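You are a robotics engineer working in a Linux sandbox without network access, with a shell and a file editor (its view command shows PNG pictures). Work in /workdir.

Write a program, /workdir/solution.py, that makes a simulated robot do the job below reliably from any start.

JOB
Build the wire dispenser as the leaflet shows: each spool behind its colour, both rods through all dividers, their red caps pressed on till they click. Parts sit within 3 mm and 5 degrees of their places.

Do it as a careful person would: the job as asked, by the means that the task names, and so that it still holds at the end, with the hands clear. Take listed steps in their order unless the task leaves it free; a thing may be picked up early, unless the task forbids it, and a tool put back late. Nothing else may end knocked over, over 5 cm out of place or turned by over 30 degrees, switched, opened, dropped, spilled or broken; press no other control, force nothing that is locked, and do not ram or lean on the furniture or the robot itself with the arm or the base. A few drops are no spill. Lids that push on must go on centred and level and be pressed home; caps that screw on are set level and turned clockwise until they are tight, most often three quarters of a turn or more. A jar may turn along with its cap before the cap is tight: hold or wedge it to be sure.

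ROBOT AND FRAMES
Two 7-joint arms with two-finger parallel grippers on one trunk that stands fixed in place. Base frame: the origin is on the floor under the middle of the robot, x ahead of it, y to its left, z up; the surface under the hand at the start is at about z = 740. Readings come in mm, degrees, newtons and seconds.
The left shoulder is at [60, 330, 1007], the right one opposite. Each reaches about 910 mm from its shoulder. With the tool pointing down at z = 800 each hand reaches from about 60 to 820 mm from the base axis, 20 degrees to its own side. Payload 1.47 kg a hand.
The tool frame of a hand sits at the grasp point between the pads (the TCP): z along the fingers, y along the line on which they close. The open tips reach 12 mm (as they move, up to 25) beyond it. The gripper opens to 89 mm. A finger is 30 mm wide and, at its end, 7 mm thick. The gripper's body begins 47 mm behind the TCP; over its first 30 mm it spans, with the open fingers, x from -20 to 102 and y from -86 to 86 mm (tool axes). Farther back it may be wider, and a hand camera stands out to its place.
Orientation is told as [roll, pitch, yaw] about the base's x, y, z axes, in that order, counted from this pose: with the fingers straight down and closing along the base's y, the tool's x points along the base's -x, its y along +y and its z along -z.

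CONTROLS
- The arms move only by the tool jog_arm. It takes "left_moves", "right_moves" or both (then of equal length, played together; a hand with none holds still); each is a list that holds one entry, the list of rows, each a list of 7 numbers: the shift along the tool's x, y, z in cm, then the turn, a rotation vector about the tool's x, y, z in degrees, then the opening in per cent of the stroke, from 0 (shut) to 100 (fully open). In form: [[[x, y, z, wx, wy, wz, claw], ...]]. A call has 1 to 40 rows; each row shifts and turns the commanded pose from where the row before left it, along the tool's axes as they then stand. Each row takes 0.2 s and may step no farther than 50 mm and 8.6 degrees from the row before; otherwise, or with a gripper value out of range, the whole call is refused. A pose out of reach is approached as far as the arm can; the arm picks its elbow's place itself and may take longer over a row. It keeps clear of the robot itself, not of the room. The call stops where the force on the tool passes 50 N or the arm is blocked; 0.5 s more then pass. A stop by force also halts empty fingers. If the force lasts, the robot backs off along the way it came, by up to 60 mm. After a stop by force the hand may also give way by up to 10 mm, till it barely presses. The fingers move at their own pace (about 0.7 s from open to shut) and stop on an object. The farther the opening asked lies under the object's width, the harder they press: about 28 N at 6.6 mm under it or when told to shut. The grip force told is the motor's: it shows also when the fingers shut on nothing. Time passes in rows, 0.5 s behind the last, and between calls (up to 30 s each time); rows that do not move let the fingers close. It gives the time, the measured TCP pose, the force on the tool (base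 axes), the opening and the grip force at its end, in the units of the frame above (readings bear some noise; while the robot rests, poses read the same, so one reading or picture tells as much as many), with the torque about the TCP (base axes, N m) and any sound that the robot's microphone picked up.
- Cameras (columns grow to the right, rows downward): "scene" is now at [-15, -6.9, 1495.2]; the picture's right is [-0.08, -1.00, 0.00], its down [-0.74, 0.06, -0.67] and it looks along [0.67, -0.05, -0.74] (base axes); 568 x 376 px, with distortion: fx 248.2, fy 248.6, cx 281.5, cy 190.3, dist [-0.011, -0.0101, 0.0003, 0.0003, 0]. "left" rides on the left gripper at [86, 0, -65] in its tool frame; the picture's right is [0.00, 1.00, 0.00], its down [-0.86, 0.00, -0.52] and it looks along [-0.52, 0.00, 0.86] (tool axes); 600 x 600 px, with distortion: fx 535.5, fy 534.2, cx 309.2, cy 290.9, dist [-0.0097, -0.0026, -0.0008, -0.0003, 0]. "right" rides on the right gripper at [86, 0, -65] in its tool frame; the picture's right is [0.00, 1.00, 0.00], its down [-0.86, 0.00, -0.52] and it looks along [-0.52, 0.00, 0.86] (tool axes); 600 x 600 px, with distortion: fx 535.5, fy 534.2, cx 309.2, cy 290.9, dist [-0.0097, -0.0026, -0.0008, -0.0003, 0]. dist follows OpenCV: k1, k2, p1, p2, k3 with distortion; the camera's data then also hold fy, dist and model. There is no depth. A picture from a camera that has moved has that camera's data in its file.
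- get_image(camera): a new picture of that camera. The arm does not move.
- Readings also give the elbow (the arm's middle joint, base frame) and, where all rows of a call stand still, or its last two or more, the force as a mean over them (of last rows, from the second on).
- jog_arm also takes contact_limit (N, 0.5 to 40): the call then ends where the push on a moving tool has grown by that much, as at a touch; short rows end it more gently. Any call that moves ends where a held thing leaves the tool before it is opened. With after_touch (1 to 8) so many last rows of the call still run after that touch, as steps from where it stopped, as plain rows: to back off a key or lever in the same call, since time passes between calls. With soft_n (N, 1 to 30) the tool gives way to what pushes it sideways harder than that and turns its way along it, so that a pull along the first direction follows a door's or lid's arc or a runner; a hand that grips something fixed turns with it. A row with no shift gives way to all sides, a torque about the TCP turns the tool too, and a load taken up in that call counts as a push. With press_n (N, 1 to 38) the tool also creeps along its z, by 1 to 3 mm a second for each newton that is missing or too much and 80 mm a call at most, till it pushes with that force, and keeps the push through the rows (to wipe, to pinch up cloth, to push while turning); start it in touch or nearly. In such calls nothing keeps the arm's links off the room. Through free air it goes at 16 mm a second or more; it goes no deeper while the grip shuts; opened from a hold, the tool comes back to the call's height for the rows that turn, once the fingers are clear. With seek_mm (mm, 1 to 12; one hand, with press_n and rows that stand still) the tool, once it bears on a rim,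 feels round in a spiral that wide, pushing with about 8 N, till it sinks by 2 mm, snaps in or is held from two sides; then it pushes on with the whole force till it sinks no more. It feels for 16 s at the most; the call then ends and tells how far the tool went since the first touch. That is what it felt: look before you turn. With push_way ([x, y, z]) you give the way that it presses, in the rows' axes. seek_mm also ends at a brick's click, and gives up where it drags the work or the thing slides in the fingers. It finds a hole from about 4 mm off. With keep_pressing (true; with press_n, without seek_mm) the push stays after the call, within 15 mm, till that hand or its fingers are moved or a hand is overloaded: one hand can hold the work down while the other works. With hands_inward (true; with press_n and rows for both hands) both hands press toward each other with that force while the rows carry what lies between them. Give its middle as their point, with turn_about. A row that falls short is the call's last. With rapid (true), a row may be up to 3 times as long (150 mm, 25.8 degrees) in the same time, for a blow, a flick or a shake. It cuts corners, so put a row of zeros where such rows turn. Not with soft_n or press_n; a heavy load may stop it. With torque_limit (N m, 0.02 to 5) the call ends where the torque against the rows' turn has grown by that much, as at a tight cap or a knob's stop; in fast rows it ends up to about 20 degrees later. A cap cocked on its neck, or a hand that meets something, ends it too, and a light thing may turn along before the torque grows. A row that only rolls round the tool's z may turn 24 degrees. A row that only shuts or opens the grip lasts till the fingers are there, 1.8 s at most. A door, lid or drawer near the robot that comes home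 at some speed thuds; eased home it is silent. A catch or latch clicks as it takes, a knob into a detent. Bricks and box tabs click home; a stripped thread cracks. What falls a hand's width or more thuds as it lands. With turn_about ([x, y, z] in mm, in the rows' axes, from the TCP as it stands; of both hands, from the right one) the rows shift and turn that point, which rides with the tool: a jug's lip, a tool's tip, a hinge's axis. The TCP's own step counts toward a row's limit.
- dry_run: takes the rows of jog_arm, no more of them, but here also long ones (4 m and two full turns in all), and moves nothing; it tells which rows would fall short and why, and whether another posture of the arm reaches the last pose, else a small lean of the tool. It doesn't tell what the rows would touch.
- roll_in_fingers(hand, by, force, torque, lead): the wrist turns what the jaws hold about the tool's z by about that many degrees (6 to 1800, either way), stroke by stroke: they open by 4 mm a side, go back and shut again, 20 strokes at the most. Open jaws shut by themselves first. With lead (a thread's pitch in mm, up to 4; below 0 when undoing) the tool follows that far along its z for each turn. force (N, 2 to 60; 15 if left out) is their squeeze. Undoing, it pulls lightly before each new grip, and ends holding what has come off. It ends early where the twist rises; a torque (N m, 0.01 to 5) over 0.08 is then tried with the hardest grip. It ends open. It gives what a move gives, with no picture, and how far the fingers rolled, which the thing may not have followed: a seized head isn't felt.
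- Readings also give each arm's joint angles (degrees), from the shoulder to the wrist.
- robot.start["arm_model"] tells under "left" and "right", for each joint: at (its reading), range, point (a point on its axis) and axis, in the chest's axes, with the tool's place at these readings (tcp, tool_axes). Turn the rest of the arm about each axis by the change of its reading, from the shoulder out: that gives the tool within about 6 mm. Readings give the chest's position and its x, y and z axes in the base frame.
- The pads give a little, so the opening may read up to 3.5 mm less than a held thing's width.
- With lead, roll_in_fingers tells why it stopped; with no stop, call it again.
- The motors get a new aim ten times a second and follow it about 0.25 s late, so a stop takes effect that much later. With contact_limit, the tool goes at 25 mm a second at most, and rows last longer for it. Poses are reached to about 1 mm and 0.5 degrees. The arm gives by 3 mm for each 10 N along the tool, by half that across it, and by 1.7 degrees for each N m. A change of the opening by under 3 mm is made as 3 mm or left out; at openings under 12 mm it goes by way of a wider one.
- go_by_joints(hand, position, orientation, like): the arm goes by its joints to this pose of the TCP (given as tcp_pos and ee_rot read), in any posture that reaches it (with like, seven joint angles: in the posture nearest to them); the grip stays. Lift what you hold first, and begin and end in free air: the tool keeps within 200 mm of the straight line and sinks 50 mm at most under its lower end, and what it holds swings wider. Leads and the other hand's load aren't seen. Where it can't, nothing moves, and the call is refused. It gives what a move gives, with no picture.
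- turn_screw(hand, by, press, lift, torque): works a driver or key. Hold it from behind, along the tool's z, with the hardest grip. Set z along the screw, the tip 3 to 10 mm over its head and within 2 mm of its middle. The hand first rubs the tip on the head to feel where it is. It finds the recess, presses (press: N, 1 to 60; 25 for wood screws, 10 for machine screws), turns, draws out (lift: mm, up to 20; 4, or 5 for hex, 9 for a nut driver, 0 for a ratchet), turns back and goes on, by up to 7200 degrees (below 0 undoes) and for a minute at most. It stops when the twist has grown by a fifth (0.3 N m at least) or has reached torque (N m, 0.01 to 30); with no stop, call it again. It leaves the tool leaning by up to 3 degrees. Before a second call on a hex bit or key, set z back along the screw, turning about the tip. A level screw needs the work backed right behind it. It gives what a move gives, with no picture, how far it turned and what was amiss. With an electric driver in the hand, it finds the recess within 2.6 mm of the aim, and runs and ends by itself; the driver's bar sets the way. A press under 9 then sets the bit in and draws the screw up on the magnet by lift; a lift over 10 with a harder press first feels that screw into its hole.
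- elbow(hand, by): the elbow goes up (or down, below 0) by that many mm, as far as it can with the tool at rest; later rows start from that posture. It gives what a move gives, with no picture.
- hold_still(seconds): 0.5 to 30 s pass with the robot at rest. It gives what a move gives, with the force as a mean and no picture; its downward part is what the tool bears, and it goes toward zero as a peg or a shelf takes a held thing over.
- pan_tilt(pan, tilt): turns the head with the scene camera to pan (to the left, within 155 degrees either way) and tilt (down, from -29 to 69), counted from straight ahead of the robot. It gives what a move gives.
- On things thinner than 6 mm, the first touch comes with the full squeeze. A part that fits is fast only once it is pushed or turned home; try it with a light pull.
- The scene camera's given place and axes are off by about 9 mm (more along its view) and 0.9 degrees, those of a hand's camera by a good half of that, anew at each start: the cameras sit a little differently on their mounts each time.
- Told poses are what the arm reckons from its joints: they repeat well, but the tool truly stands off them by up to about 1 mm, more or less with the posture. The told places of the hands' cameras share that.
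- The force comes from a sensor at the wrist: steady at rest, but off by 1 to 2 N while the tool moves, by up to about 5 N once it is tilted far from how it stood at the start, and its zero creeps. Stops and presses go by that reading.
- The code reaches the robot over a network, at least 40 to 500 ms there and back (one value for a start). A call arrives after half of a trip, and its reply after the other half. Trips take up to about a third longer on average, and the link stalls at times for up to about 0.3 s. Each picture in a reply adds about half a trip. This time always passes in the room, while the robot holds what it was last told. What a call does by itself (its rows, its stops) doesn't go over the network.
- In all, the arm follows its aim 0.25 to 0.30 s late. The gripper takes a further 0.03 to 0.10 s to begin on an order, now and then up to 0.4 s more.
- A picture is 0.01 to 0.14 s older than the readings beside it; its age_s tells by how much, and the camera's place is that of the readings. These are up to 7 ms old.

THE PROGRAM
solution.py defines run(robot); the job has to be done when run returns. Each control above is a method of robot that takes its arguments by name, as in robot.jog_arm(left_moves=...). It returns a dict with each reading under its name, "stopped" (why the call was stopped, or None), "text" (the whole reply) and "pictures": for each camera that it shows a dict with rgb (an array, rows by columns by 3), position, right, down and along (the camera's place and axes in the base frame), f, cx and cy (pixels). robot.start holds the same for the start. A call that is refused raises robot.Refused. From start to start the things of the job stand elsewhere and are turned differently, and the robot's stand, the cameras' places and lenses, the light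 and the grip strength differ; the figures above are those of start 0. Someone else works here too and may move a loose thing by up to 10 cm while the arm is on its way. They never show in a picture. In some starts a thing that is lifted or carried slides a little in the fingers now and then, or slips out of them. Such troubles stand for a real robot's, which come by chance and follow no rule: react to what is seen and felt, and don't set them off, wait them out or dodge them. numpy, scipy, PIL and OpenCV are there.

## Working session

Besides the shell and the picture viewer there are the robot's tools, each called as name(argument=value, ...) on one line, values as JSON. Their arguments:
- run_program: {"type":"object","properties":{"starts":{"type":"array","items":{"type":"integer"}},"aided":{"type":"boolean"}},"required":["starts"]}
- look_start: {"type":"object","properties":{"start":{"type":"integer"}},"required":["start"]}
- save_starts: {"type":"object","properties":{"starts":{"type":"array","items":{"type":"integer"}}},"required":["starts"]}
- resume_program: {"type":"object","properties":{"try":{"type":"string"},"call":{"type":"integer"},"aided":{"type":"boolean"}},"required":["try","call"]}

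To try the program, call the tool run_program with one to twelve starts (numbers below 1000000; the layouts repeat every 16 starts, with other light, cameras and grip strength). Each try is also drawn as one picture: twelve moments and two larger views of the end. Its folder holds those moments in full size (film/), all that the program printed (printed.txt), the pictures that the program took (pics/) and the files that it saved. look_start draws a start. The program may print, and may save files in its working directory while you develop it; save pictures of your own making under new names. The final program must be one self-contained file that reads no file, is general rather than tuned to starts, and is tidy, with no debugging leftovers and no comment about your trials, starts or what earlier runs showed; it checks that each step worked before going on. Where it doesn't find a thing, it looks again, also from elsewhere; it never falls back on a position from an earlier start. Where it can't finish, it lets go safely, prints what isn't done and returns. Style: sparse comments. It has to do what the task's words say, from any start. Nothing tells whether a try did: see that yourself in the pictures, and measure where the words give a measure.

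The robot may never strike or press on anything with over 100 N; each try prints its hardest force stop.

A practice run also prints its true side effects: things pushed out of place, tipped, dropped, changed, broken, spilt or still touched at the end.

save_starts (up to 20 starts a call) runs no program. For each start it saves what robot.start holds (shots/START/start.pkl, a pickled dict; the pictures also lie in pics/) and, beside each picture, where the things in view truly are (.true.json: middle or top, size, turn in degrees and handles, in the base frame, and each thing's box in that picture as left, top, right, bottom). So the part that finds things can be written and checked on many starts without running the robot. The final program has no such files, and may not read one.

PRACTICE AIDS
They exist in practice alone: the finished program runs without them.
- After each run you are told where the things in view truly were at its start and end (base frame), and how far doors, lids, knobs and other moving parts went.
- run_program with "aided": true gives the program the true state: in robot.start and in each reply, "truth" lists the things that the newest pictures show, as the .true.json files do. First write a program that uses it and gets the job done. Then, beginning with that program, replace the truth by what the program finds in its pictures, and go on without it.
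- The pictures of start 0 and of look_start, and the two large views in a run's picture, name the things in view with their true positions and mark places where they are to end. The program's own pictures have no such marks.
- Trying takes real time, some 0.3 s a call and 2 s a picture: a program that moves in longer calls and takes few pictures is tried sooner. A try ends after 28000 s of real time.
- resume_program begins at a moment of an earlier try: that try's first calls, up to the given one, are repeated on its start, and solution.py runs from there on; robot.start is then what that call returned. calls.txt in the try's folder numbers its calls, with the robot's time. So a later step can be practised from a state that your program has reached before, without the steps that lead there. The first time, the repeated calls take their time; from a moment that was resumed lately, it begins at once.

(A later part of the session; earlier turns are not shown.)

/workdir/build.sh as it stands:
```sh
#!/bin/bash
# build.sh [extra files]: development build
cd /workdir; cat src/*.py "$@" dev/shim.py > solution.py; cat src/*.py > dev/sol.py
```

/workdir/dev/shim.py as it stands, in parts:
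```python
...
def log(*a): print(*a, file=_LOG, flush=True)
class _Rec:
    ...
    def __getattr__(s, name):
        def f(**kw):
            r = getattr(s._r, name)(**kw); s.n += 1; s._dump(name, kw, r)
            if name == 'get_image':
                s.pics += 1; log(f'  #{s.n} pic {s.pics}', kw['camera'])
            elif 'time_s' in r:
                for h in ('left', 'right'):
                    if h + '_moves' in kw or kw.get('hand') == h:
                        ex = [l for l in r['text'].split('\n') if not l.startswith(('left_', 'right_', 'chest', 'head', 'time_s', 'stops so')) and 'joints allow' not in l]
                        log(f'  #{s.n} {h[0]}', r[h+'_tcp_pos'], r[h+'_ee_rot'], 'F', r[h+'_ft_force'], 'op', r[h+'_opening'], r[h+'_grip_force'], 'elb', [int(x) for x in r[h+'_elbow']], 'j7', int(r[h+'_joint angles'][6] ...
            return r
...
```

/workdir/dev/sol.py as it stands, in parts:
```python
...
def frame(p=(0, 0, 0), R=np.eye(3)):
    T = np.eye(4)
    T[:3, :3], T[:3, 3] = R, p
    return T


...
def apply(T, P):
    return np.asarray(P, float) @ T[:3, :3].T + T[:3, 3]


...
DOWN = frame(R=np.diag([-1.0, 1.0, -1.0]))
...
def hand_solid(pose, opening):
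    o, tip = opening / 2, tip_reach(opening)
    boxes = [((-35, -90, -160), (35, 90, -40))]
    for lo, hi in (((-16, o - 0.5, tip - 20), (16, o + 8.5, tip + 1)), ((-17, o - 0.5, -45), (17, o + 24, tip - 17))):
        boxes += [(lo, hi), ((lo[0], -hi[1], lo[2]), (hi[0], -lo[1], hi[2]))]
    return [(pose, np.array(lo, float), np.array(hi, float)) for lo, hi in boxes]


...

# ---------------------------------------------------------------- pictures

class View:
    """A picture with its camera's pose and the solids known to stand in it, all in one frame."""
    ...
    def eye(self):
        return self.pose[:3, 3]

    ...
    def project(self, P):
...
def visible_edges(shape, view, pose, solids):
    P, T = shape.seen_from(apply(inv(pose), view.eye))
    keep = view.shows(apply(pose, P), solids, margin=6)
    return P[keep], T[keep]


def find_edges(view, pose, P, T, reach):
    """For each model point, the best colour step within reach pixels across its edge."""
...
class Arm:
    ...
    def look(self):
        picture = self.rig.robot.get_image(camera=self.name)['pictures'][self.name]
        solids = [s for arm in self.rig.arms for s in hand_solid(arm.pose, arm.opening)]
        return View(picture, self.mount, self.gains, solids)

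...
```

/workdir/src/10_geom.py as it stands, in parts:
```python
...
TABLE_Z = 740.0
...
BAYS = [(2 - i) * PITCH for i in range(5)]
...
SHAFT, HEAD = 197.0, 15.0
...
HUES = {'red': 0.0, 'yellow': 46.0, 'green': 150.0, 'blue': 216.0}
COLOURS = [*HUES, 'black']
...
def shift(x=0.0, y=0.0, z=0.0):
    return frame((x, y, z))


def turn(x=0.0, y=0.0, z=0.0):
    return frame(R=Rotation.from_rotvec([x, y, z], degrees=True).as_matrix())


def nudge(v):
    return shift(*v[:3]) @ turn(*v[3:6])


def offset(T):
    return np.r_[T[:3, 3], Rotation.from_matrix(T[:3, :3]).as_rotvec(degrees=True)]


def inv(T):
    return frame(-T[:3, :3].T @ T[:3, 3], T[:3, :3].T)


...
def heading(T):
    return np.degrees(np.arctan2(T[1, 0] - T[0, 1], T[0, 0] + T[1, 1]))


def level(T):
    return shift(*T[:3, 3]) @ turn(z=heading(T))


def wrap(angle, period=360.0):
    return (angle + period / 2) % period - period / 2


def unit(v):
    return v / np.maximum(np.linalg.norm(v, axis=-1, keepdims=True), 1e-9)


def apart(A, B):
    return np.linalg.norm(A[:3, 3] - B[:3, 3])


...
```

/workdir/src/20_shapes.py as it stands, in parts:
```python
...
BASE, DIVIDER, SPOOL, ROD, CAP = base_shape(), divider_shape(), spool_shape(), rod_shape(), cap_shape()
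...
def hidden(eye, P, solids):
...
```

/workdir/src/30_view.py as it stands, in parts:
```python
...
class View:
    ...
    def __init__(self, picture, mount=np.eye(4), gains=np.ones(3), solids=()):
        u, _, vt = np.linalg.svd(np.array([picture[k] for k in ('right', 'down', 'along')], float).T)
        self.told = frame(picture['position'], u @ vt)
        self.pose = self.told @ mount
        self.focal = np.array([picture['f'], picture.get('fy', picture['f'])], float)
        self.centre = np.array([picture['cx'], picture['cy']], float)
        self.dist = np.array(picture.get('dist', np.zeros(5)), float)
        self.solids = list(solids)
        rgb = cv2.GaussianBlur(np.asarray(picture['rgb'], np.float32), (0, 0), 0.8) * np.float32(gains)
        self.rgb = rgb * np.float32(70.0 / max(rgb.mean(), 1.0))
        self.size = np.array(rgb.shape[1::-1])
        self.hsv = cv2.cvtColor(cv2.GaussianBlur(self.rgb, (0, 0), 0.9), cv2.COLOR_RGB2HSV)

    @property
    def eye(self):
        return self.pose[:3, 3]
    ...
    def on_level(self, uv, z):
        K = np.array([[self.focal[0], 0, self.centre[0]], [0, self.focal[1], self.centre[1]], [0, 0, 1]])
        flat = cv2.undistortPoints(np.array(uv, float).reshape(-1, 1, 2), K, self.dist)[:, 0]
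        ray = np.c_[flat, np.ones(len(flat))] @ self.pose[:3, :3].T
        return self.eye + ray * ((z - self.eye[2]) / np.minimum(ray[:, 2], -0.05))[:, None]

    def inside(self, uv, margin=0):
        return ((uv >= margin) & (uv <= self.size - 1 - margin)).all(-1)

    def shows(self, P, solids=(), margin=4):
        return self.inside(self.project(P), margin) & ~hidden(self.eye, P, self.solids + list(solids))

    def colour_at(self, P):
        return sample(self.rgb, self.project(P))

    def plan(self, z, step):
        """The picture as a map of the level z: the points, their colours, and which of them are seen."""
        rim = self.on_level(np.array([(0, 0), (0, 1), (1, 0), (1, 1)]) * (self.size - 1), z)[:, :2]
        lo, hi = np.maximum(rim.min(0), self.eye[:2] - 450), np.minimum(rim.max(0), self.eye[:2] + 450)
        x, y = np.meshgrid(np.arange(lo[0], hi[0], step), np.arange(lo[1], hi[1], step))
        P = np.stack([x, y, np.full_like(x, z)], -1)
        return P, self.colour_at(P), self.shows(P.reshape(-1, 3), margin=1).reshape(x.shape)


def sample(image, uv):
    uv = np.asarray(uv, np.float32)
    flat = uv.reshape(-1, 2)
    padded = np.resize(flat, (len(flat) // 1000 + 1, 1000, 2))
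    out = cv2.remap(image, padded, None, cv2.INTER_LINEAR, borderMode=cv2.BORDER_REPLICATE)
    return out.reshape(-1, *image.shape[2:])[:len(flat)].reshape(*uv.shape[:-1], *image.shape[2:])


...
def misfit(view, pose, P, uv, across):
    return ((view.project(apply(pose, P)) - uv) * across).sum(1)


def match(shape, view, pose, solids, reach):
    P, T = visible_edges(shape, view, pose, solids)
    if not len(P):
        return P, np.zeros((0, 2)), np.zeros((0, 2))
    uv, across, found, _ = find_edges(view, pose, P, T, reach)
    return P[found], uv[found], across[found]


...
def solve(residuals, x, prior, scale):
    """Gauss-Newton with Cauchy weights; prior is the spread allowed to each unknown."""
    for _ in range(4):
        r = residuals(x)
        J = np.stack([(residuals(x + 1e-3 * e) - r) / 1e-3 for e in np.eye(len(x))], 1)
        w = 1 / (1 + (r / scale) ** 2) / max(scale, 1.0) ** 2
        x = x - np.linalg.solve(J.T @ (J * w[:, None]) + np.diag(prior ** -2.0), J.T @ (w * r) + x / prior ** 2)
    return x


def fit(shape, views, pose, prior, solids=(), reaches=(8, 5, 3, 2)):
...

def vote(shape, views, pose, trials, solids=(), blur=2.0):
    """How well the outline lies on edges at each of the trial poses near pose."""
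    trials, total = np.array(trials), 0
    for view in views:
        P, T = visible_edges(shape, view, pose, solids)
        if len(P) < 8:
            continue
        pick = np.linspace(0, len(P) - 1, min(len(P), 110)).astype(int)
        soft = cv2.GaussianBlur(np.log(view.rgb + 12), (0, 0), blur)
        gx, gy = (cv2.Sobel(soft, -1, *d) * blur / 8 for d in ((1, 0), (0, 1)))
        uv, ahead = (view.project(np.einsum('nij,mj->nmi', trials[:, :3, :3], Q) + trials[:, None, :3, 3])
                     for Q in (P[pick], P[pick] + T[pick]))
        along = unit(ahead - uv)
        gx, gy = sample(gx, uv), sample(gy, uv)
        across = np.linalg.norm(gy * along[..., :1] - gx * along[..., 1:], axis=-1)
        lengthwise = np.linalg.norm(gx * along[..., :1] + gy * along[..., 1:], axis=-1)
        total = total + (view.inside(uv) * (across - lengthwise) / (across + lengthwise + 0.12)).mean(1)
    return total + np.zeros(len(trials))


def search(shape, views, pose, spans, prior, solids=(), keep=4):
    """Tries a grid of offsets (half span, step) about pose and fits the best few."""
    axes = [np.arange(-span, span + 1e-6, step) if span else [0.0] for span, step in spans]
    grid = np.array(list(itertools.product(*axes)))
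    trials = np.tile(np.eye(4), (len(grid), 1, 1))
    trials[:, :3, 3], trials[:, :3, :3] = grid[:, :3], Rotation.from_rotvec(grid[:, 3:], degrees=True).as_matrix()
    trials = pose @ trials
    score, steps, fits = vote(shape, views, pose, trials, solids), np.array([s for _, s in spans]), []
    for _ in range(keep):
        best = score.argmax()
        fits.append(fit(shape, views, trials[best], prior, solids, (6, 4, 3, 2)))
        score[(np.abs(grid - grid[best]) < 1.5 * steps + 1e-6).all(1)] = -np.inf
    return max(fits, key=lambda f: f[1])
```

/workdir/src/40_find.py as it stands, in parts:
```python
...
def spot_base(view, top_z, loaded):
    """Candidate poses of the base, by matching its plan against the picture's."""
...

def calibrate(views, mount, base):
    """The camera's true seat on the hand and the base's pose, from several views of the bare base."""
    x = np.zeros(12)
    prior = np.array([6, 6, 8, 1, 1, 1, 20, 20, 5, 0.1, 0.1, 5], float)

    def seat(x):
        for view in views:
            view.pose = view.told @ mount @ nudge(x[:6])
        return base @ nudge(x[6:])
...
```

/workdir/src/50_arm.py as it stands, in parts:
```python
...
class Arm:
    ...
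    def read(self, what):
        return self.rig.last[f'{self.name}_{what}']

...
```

```bash
cd /workdir/dev; cat > rec.py <<'EOF'
import pickle, glob, json, cv2, numpy as np
import sol
from sol import *
np.set_printoptions(precision=2, suppress=True, linewidth=170)
def replies(run):
    out=[]; f=open(f'/workdir/runs/{run}/replies.pkl','rb')
    while True:
        try: out.append(pickle.load(f))
        except EOFError: break
    files=[x for x in sorted(glob.glob(f'/workdir/runs/{run}/pics/*.png'), key=lambda s:int(s.split('/')[-1].split('_')[0])) if '/000_' not in x]
    pics=[r for n,k,r in out if n=='get_image']
    for r,fn in zip(pics, files[len(files)-len(pics):]):
        for p in r['pictures'].values(): p['file']=fn
    return out
def withrgb(p):
    p=dict(p); p['rgb']=cv2.imread(p['file'])[...,::-1].copy(); return p
def toolpose(r,h): return frame(r[h+'_tcp_pos'],Rotation.from_euler('xyz',r[h+'_ee_rot'],degrees=True).as_matrix())@DOWN
def shots(run):
    out=[]; last=None
    for n,k,r in replies(run):
        if n=='get_image': out.append((k['camera'],r['pictures'][k['camera']],last))
        elif 'time_s' in r: last=r
    return out
def view(shot,mount=np.eye(4),gains=np.ones(3)):
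    c,p,r=shot
    return View(withrgb(p),mount,gains,[s for h in ('left','right') for s in hand_solid(toolpose(r,h),r[h+'_opening'])])
def show(v,items=(),solids=(),sc=1,crop=None):
    im=(np.clip(v.rgb/np.percentile(v.rgb,99.5),0,1)**0.75*255).astype(np.uint8)
    im=cv2.resize(im,None,fx=sc,fy=sc,interpolation=cv2.INTER_CUBIC)
    for shape,pose in items:
        P,T=visible_edges(shape,v,pose,solids)
        if not len(P): continue
        _,_,found,at=find_edges(v,pose,P,T,3)
        for q,ok in zip(v.project(apply(pose,P)),found&(abs(at)<1.3)):
            x,y=np.round((q+.5)*sc-.5).astype(int); im[y:y+2,x:x+2]=(0,255,0) if ok else (255,0,255)
    if crop is not None:
        c=(v.project(crop[0])*sc).astype(int); h=crop[1]; im=cv2.copyMakeBorder(im,h,h,h,h,0); c=np.clip(c,0,600*sc); im=im[c[1]:c[1]+2*h,c[0]:c[0]+2*h]
    return im
def sheet(ims,cols,f='/workdir/pics/m1.png',sc=1):
    ims=list(ims)
    while len(ims)%cols: ims.append(ims[0]*0)
    im=np.vstack([np.hstack(ims[i:i+cols]) for i in range(0,len(ims),cols)])
    if sc!=1: im=cv2.resize(im,None,fx=sc,fy=sc,interpolation=cv2.INTER_AREA)
    cv2.imwrite(f,im[...,::-1])
EOF
cat > t7.py <<'EOF'
from rec import *
S=shots('007_start6'); print(len(S))
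sheet([show(view(S[i])) for i in (0,1,2,9,10,17,18,3)],4,sc=0.65)
EOF
python3 t7.py
```

```text
19
```

View /workdir/pics/m1.png

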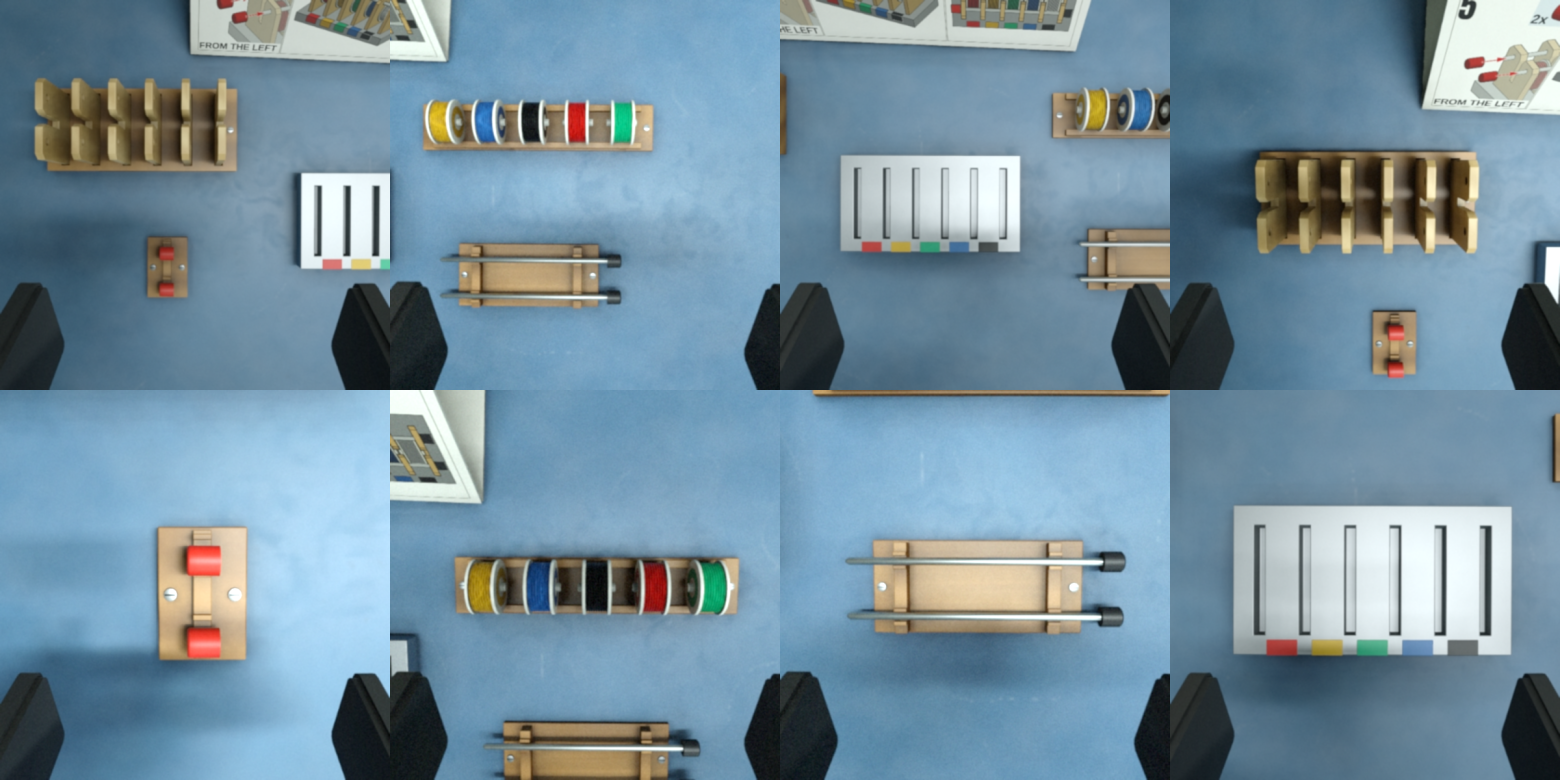

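```bash
cd /workdir; python3 - <<'EOF'
s=open('src/40_find.py').read()
i=s.index('def calibrate')
s=s[:i]+'''def base_in(view, top_z, loaded=False, solids=lambda pose: ()):
    prior = (10, 10, 1.0 if loaded else 10, 0.5, 0.5, 4)
    fits = [fit(BASE, [view], pose, prior, solids(pose), (10, 6, 3, 2)) for pose in spot_base(view, top_z, loaded)]
    pose, share = max(fits, key=lambda f: f[1], default=(None, 0))
    return pose if share > 0.7 else None


def calibrate(views, poses):
    """The camera's true seat on the hand and the base's pose, from the base as found in each view."""
    pairs = [match(BASE, view, pose, (), 2) for view, pose in zip(views, poses)]
    mount, base = inv(views[0].told) @ views[0].pose, level(poses[0])
    prior = np.r_[5, 5, 8, 0.7, 0.7, 0.7, 20, 20, 20, 0.1, 0.1, 5, [0.35, 0.35, 0.35, 0.08, 0.08, 0.08] * len(views)]

    def residuals(x):
        out = []
        for view, pair, wobble in zip(views, pairs, x[12:].reshape(-1, 6)):
            view.pose = view.told @ mount @ nudge(x[:6])
            out.append(misfit(view, base @ nudge(x[6:12]) @ nudge(wobble), *pair))
        return np.concatenate(out)

    x = solve(residuals, solve(residuals, np.zeros(len(prior)), prior, None), prior, 0.8)
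    if np.median(np.abs(residuals(x))) > 0.7 or np.abs(x[12:] / prior[12:]).max() > 6:
        return None
    return mount @ nudge(x[:6]), level(base @ nudge(x[6:12]))


def white_gains(view, base):
    P = apply(base, [(x, y, 0) for x in range(-36, 37, 8) for y in BAYS])
    grey = np.median(view.colour_at(P[view.shows(P)]), 0)
    return grey.mean() / grey


def colour_costs(rgb, white):
    """How unlike each of the five colours a sample is."""
    hue, saturation, value = cv2.cvtColor(np.float32([[rgb]]), cv2.COLOR_RGB2HSV)[0, 0]
    chroma = saturation * value / white
    pale = max(0.0, 1 - chroma / 0.16)
    return [abs(wrap(hue - h)) / 40 + 2 * pale for h in HUES.values()] + [chroma / 0.12 + max(0, value / white - 0.55)]


def tag_colours(view, base):
    """The colour of each bay, from left to right."""
    white = np.median(view.colour_at(apply(base, [(-40, y, 0) for y in BAYS])))
    tags = [np.median(view.colour_at(apply(base, [(x, y + d, 0) for x in (-55, -52, -49) for d in (-7, 0, 7)])), 0)
            for y in BAYS]
    costs = np.array([colour_costs(rgb, white) for rgb in tags])
    return [COLOURS[i] for i in linear_sum_assignment(costs)[1]]


def wire_colour(view, pose):
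    eye = apply(inv(pose), view.eye)
    angles = np.arctan2(eye[2], eye[0]) + np.linspace(-0.7, 0.7, 9)

    def band(radius, ys):
        return view.colour_at(apply(pose, [(radius * np.cos(a), y, radius * np.sin(a)) for a in angles for y in ys]))

    white = np.percentile(band(25, (-11.3, 11.3)).min(1), 65)
    wire = np.median(band(22.3, (-4, -2, 0, 2, 4)), 0)
    costs = colour_costs(wire, white)
    return COLOURS[int(np.argmin(costs))] if min(costs) < 1.2 and white > 1.25 * wire.min() else None


def masks(view):
    """Pixel classes, with the hands and the leaflet left out."""
    hue, saturation, value = cv2.split(view.hsv)
    table = (abs(wrap(hue - 212)) < 22) & (saturation > 0.2)
    level_v, level_s = (np.median(c[table]) if table.any() else np.median(c) for c in (value, saturation))
    u, v = np.meshgrid(*(np.arange(0, n, 4) for n in view.size))
    ground = view.on_level(np.c_[u.ravel(), v.ravel()], TABLE_Z)
    free = cv2.resize(np.uint8(~hidden(view.eye, ground, view.solids)).reshape(u.shape), tuple(view.size))
    paper = np.uint8((saturation < 0.16) & (value > 0.85 * level_v))
    for outline in cv2.findContours(cv2.morphologyEx(paper, cv2.MORPH_CLOSE, np.ones((5, 5))),
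                                    cv2.RETR_EXTERNAL, cv2.CHAIN_APPROX_SIMPLE)[0]:
        if cv2.contourArea(outline) > 4000 and not view.inside(outline[:, 0], 2).all():
            cv2.fillConvexPoly(free, cv2.convexHull(outline), 0)
    classes = {
        'red': (abs(wrap(hue)) < 14) & (saturation > 0.4) & (value > 0.35 * level_v),
        'yellow': (abs(hue - 47) < 9) & (saturation > 0.62) & (value > 0.3 * level_v),
        'green': (abs(hue - 150) < 22) & (saturation > 0.45) & (value > 0.25 * level_v),
        'blue': (abs(hue - 218) < 14) & (saturation > min(level_s + 0.14, 0.72)) & (value > 0.3 * level_v),
        'black': (value < 0.42 * level_v) & (saturation * value < 0.1 * level_v),
        'wood': (abs(hue - 36) < 22) & (saturation > 0.17),
    }
    return {name: mask & (free > 0) for name, mask in classes.items()}


def blobs(view, mask, z, least, most, thin=4.0):
    """Middles, at the level z, of the mask's patches whose area in mm2 lies in a range."""
    scale = (view.eye[2] - z) / view.focal[0]
    size = max(2, int(round(thin / scale)))
    mask = cv2.morphologyEx(np.uint8(mask), cv2.MORPH_CLOSE, np.ones((3, 3)))
    mask = cv2.morphologyEx(mask, cv2.MORPH_OPEN, cv2.getStructuringElement(cv2.MORPH_ELLIPSE, (size, size)))
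    _, _, stats, middles = cv2.connectedComponentsWithStats(mask)
    out = []
    for area, uv in zip(stats[1:, cv2.CC_STAT_AREA], middles[1:]):
        P = view.on_level(uv, z)[0]
        if least < area * (((P - view.eye) @ view.pose[:3, 2]) / view.focal[0]) ** 2 < most:
            out.append(P)
    return out


def any_heading(shape, view, P, headings, spans, prior, keep=3):
    """Like search, for a thing of unknown heading near the point P."""
    grid = np.array(list(itertools.product(*[np.arange(-s, s + 1e-6, d) for s, d in spans])))
    best = []
    for yaw in headings:
        pose = shift(*P) @ turn(z=yaw)
        trials = np.tile(pose, (len(grid), 1, 1))
        trials[:, :3, 3] = apply(pose, grid)
        score = vote(shape, [view], pose, trials)
        best.append((score.max(), trials[score.argmax()]))
    best.sort(key=lambda b: -b[0])
    return max((fit(shape, [view], pose, prior) for _, pose in best[:keep]), key=lambda f: f[1])


def distinct(found, gap):
    out = []
    for item in sorted(found, key=lambda f: -f[1]):
        if all(apart(item[0], other[0]) > gap for other in out):
            out.append(item)
    return out


def upright_dividers(view, table_z):
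    wood, step, found = masks(view)['wood'], 1.5, []
    P, rgb, seen = view.plan(table_z + 86, step)
    warm = (sample(np.float32(wood), view.project(P)) * seen).astype(np.float32)
    soft = cv2.GaussianBlur(np.log(rgb + 12), (0, 0), 0.7)
    gx, gy = (cv2.Sobel(soft, -1, *d) / 8 for d in ((1, 0), (0, 1)))
    u, v = np.meshgrid(*[np.arange(-30, 31) * step] * 2)
    best, heads = np.zeros(warm.shape), np.zeros(warm.shape)
    for yaw in range(-90, 90, 3):
        c, s = np.cos(np.radians(yaw)), np.sin(np.radians(yaw))
        x, y = c * u + s * v, c * v - s * u
        ears = (abs(x) > 7) & (abs(x) < 40)
        across, along = (np.linalg.norm(a * gx + b * gy, axis=-1) for a, b in ((-s, c), (c, s)))
        edge = np.float32(seen * (across - along) / (across + along + 0.04))
        sides = [ears * np.clip(1 - abs(y - side) / step, 0, 1) for side in (-4, 4)]
        ends = np.clip(1 - abs(abs(x) - 41) / 3, 0, 1) * (abs(y) < 3.5)
        crown = ears * (abs(y) < 3.0) * 1.0
        a, b, tips, filled = (cv2.filter2D(image, -1, np.float32(k / k.sum()))
                              for image, k in ((edge, sides[0]), (edge, sides[1]), (-edge, ends), (warm, crown)))
        score = (0.5 * (a + b) + np.minimum(a, b) + 0.5 * tips) * (filled > 0.85)
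        heads[score > best], best = yaw, np.maximum(best, score)
    for _ in range(14):
        at = np.unravel_index(best.argmax(), best.shape)
        if best[at] < 0.45:
            break
        pose = shift(*P[at][:2], table_z + 4) @ turn(z=heads[at])
        near = apply(inv(pose), P)
        best[(abs(near[..., 0]) < 50) & (abs(near[..., 1]) < 7)] = 0
        found.append(upright_divider([view], pose, table_z, 9))
    return distinct([f for f in found if f[1] > 0.62], 20)


def upright_divider(views, pose, table_z, span):
    """Fits a standing divider by its upper part, which its neighbours and the rack leave in view."""
    floor = [(level(pose), np.array([-200, -200, -50.0]), np.array([200, 200, 56.0]))]
    return search(DIVIDER, views, pose, [(span, 3), (span / 2, 1.5), (3, 3), (0, 1), (0, 1), (3, 3)],
                  (5, 3, 3, 0.4, 0.4, 2), floor, keep=2)


def rolling_spools(view, table_z):
    """Spools that stand on their rims, as (pose, support, colour)."""
    classes, found = masks(view), []
    for colour in COLOURS:
        for P in blobs(view, classes[colour], table_z + 46, 330, 1700, 8):
            sight = unit(P - view.eye)
            P = P + sight * (table_z + 29 - P[2]) / sight[2]
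            pose, share = any_heading(SPOOL, view, P, range(-90, 90, 10), [(6, 3), (8, 2), (0, 1)], (5, 5, 3, 1, 0.01, 6))
            if share > 0.55 and wire_colour(view, pose) == colour:
                found.append((pose, share, colour))
    return distinct(found, 20)


def lying_rods(view, table_z):
    found = []
    for P in blobs(view, masks(view)['black'], table_z + 20, 70, 520, 6):
        yaws = np.arange(-180, 180, 1.0)
        trials = [shift(*P) @ turn(z=yaw) @ shift(x, HEAD / 2, 0) for yaw in yaws for x in (-3, -1.5, 0, 1.5, 3)]
        sides = np.array([(x, y, 0) for x in (-3, 3) for y in np.arange(8, SHAFT - 5, 6.0)])
        score = outline_score(view, np.array(trials), sides, np.tile([0, 1.0, 0], (len(sides), 1)), 1.2)
        if score.max() > 0.2:
            pose, share = lying_rod([view], trials[score.argmax()], 6)
            if share > 0.6 and steel(view, pose):
                found.append((pose, share))
    return distinct(found, 10)


def steel(view, pose):
    """Whether a grey shaft and a black head lie at this pose."""
    shaft, head = (apply(pose, [(0, y, 0) for y in ys]) for ys in (np.arange(8, SHAFT - 5, 5.0), (-11, -7.5, -4)))
    shaft = view.colour_at(shaft[view.shows(shaft)])
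    if len(shaft) < 10:
        return False
    grey = np.mean(np.ptp(shaft, axis=1) < 0.35 * shaft.max(1)) > 0.7
    return grey and (not view.shows(head).all() or np.median(view.colour_at(head)) < 0.7 * np.median(shaft))


def lying_rod(views, pose, span):
    return search(ROD, views, pose, [(span / 2, 1), (span, 2), (0, 1), (0, 1), (0, 1), (1, 0.5)],
                  (3, 3, 6, 1.0, 0.01, 2), keep=2)


def lying_caps(view, table_z):
    found = []
    for P in blobs(view, masks(view)['red'], table_z + 16, 130, 480, 6):
        pose, share = any_heading(CAP, view, P, range(-90, 90, 10), [(2, 1), (2, 1), (0, 1)], (3, 3, 6, 2, 0.01, 8))
        if share > 0.6:
            found.append((pose, share))
    return distinct(found, 10)

'''
open('src/40_find.py','w').write(s)
s=open('src/30_view.py').read()
i=s.index('def vote'); j=s.index('def search')
s=s[:i]+'''def outline_score(view, trials, P, T, blur):
    gx, gy = view.slopes(blur)
    uv, ahead = (view.project(np.einsum('nij,mj->nmi', trials[:, :3, :3], Q) + trials[:, None, :3, 3])
                 for Q in (P, P + T))
    along = unit(ahead - uv)
    gx, gy = sample(gx, uv), sample(gy, uv)
    across = np.linalg.norm(gy * along[..., :1] - gx * along[..., 1:], axis=-1)
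    lengthwise = np.linalg.norm(gx * along[..., :1] + gy * along[..., 1:], axis=-1)
    return (view.inside(uv) * (across - lengthwise) / (across + lengthwise + 0.12)).mean(1)


def vote(shape, views, pose, trials, solids=(), blur=2.0):
    """How well the outline lies on edges at each of the trial poses near pose."""
    total = np.zeros(len(trials))
    for view in views:
        P, T = visible_edges(shape, view, pose, solids)
        if len(P) >= 8:
            pick = np.linspace(0, len(P) - 1, min(len(P), 110)).astype(int)
            total += outline_score(view, trials, P[pick], T[pick], blur)
    return total


'''+s[j:]
s=s.replace('''cv2.COLOR_RGB2HSV)

''','''cv2.COLOR_RGB2HSV)
        self.gradients = {}

''',1)
s=s.replace('''    def plan(self''','''    def slopes(self, blur):
        if blur not in self.gradients:
            soft = cv2.GaussianBlur(np.log(self.rgb + 12), (0, 0), blur)
            self.gradients[blur] = [cv2.Sobel(soft, -1, *d) * blur / 8 for d in ((1, 0), (0, 1))]
        return self.gradients[blur]

    def plan(self''')
s=s.replace("w = 1 / (1 + (r / scale) ** 2) / max(scale, 1.0) ** 2","w = 1 / (1 + (r / scale) ** 2) / max(scale, 1.0) ** 2 if scale else np.ones(len(r))")
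open('src/30_view.py','w').write(s)
EOF
./build.sh dev/m1.py; cd dev; cat > t8.py <<'EOF'
from rec import *
import time
for run in ('007_start0','007_start3','007_start6'):
    S=shots(run); M={}; G={}
    for c,ids in (('left',range(2,9)),('right',range(11,17))):
        V=[view(S[i]) for i in ids]; t=time.time()
        ps=[base_in(v,762) for v in V]
        m,b=calibrate(V,ps); M[c]=m; G[c]=white_gains(V[1],b)
        print(run,c,offset(m),offset(b),G[c],tag_colours(view(S[ids[1]],m,G[c]),b),round(time.time()-t,1))
    for i in (0,1,2,9,10,17,18):
        v=view(S[i],M[S[i][0]],G[S[i][0]]); out=[]
        for f in (upright_dividers,rolling_spools,lying_rods,lying_caps):
            t=time.time(); r=f(v,740)
            if r: print('  ',i,f.__name__,round(time.time()-t,1),' '.join('(%.0f %.0f %.0f %.0f° %.2f%s)'%(*x[0][:3,3],heading(x[0]),x[1],' '+x[2] if len(x)>2 else '') for x in sorted(r,key=lambda x:x[0][1,3])))
EOF
python3 t8.py
```

```text
007_start0 left [-0.49  1.42  9.92  0.26  0.14  0.39] [587.64 -69.95 761.38   0.     0.    -0.13] [0.95 1.   1.05] ['red', 'yellow', 'green', 'blue', 'black'] 3.7
007_start0 right [ 1.32 -3.87  1.82  0.22 -0.46 -0.11] [587.32 -69.24 761.11   0.     0.     0.01] [1.1  0.98 0.93] ['red', 'yellow', 'green', 'blue', 'black'] 3.8
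   0 upright_dividers 2.8 (697 138 747 -0° 0.91) (697 175 748 -0° 0.86) (697 212 748 -0° 0.83) (697 249 748 -0° 0.81) (698 286 745 -0° 0.85) (698 322 748 -0° 0.78)
   0 lying_caps 0.3 (549 198 757 -86° 0.71) (503 200 759 1° 1.00)
   1 rolling_spools 0.7 (700 -460 769 0° 0.78 green) (700 -409 771 -0° 0.77 red) (700 -356 768 -0° 0.68 black) (700 -309 769 -0° 0.92 blue) (699 -260 771 0° 0.82 yellow)
   2 upright_dividers 2.5 (698 137 746 -0° 0.85)
   2 lying_caps 0.3 (533 3 758 3° 0.66) (549 197 757 -90° 0.91)
   9 upright_dividers 3.0 (698 137 746 -0° 0.93) (698 174 745 -0° 0.81) (698 211 746 -0° 0.86) (698 249 746 0° 0.84) (698 286 745 -0° 0.84) (698 323 745 -0° 0.88)
   9 lying_caps 0.3 (503 200 757 3° 1.00) (546 200 756 -0° 0.85)
   10 lying_caps 0.3 (547 199 755 -0° 1.00) (503 200 756 -0° 1.00)
   17 upright_dividers 2.0 (542 -391 748 0° 0.83)
   17 rolling_spools 0.7 (700 -459 770 0° 0.84 green) (699 -406 769 0° 0.84 red) (699 -359 771 -0° 0.93 black) (699 -309 770 -0° 0.92 blue) (699 -259 771 -0° 0.87 yellow)
   17 lying_rods 0.9 (540 -444 761 -1° 0.76)
007_start3 left [1.15 5.2  1.98 0.76 0.01 0.18] [638.14 -20.62 761.99   0.     0.    -0.19] [1.03 0.99 0.98] ['red', 'yellow', 'green', 'blue', 'black'] 4.2
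007_start3 right [ 1.23  3.6  -9.65 -0.16 -0.39 -0.15] [638.07 -20.6  762.17   0.     0.     0.07] [1.08 0.97 0.95] ['red', 'yellow', 'green', 'blue', 'black'] 3.3
   0 upright_dividers 3.0 (749 187 747 -0° 0.77) (749 224 747 -0° 0.93) (728 237 741 -1° 0.67) (749 261 748 -0° 0.95) (749 298 748 -0° 0.95) (749 335 747 -0° 0.70) (749 372 747 -0° 0.77)
   0 lying_caps 0.3 (598 249 756 -0° 1.00) (554 249 754 -0° 1.00)
   1 upright_dividers 2.6 (708 -269 740 -90° 0.66)
   1 rolling_spools 0.8 (750 -411 769 -0° 0.84 green) (750 -358 769 0° 0.86 red) (750 -310 769 0° 0.90 black) (750 -260 769 0° 0.86 blue) (750 -209 769 -0° 0.89 yellow)
   1 lying_rods 0.4 (548 -396 760 0° 0.71)
   2 rolling_spools 0.2 (750 -212 769 0° 0.87 yellow)
   9 upright_dividers 2.5 (749 187 747 -0° 0.96) (749 224 746 -0° 0.83) (749 261 746 -0° 0.84) (749 298 746 0° 0.86) (749 336 746 -0° 0.77) (749 373 746 -0° 0.87)
   9 lying_caps 0.3 (597 250 756 0° 0.79) (553 250 755 0° 0.83)
   10 lying_caps 0.3 (598 249 755 -1° 1.00) (553 249 755 -0° 1.00)
   17 rolling_spools 0.8 (749 -411 769 0° 0.90 green) (749 -358 770 0° 0.80 red) (749 -311 771 0° 0.96 black) (749 -261 771 -0° 0.90 blue) (749 -210 769 0° 0.89 yellow)
   17 lying_rods 0.9 (589 -397 758 -0° 0.78)
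   18 upright_dividers 1.4 (551 -303 747 -90° 0.67) (597 -303 748 -90° 0.69)
007_start6 left [ 1.13 -5.12  0.67  0.15 -0.03 -0.08] [589.2   30.74 761.57   0.     0.    -0.07] [1.05 0.98 0.97] ['red', 'yellow', 'green', 'blue', 'black'] 3.5Traceback (most recent call last):
  File "/workdir/dev/t8.py", line 8, in <module>
    m,b=calibrate(V,ps); M[c]=m; G[c]=white_gains(V[1],b)
        ~~~~~~~~~^^^^^^
  File "/workdir/dev/sol.py", line 472, in calibrate
    pairs = [match(BASE, view, pose, (), 2) for view, pose in zip(views, poses)]
             ~~~~~^^^^^^^^^^^^^^^^^^^^^^^^^
  File "/workdir/dev/sol.py", line 342, in match
    P, T = visible_edges(shape, view, pose, solids)
           ~~~~~~~~~~~~~^^^^^^^^^^^^^^^^^^^^^^^^^^^
  File "/workdir/dev/sol.py", line 315, in visible_edges
    P, T = shape.seen_from(apply(inv(pose), view.eye))
                                 ~~~^^^^^^
  File "/workdir/dev/sol.py", line 56, in inv
    return frame(-T[:3, :3].T @ T[:3, 3], T[:3, :3].T)
                  ~^^^^^^^^
TypeError: 'NoneType' object is not subscriptable
```

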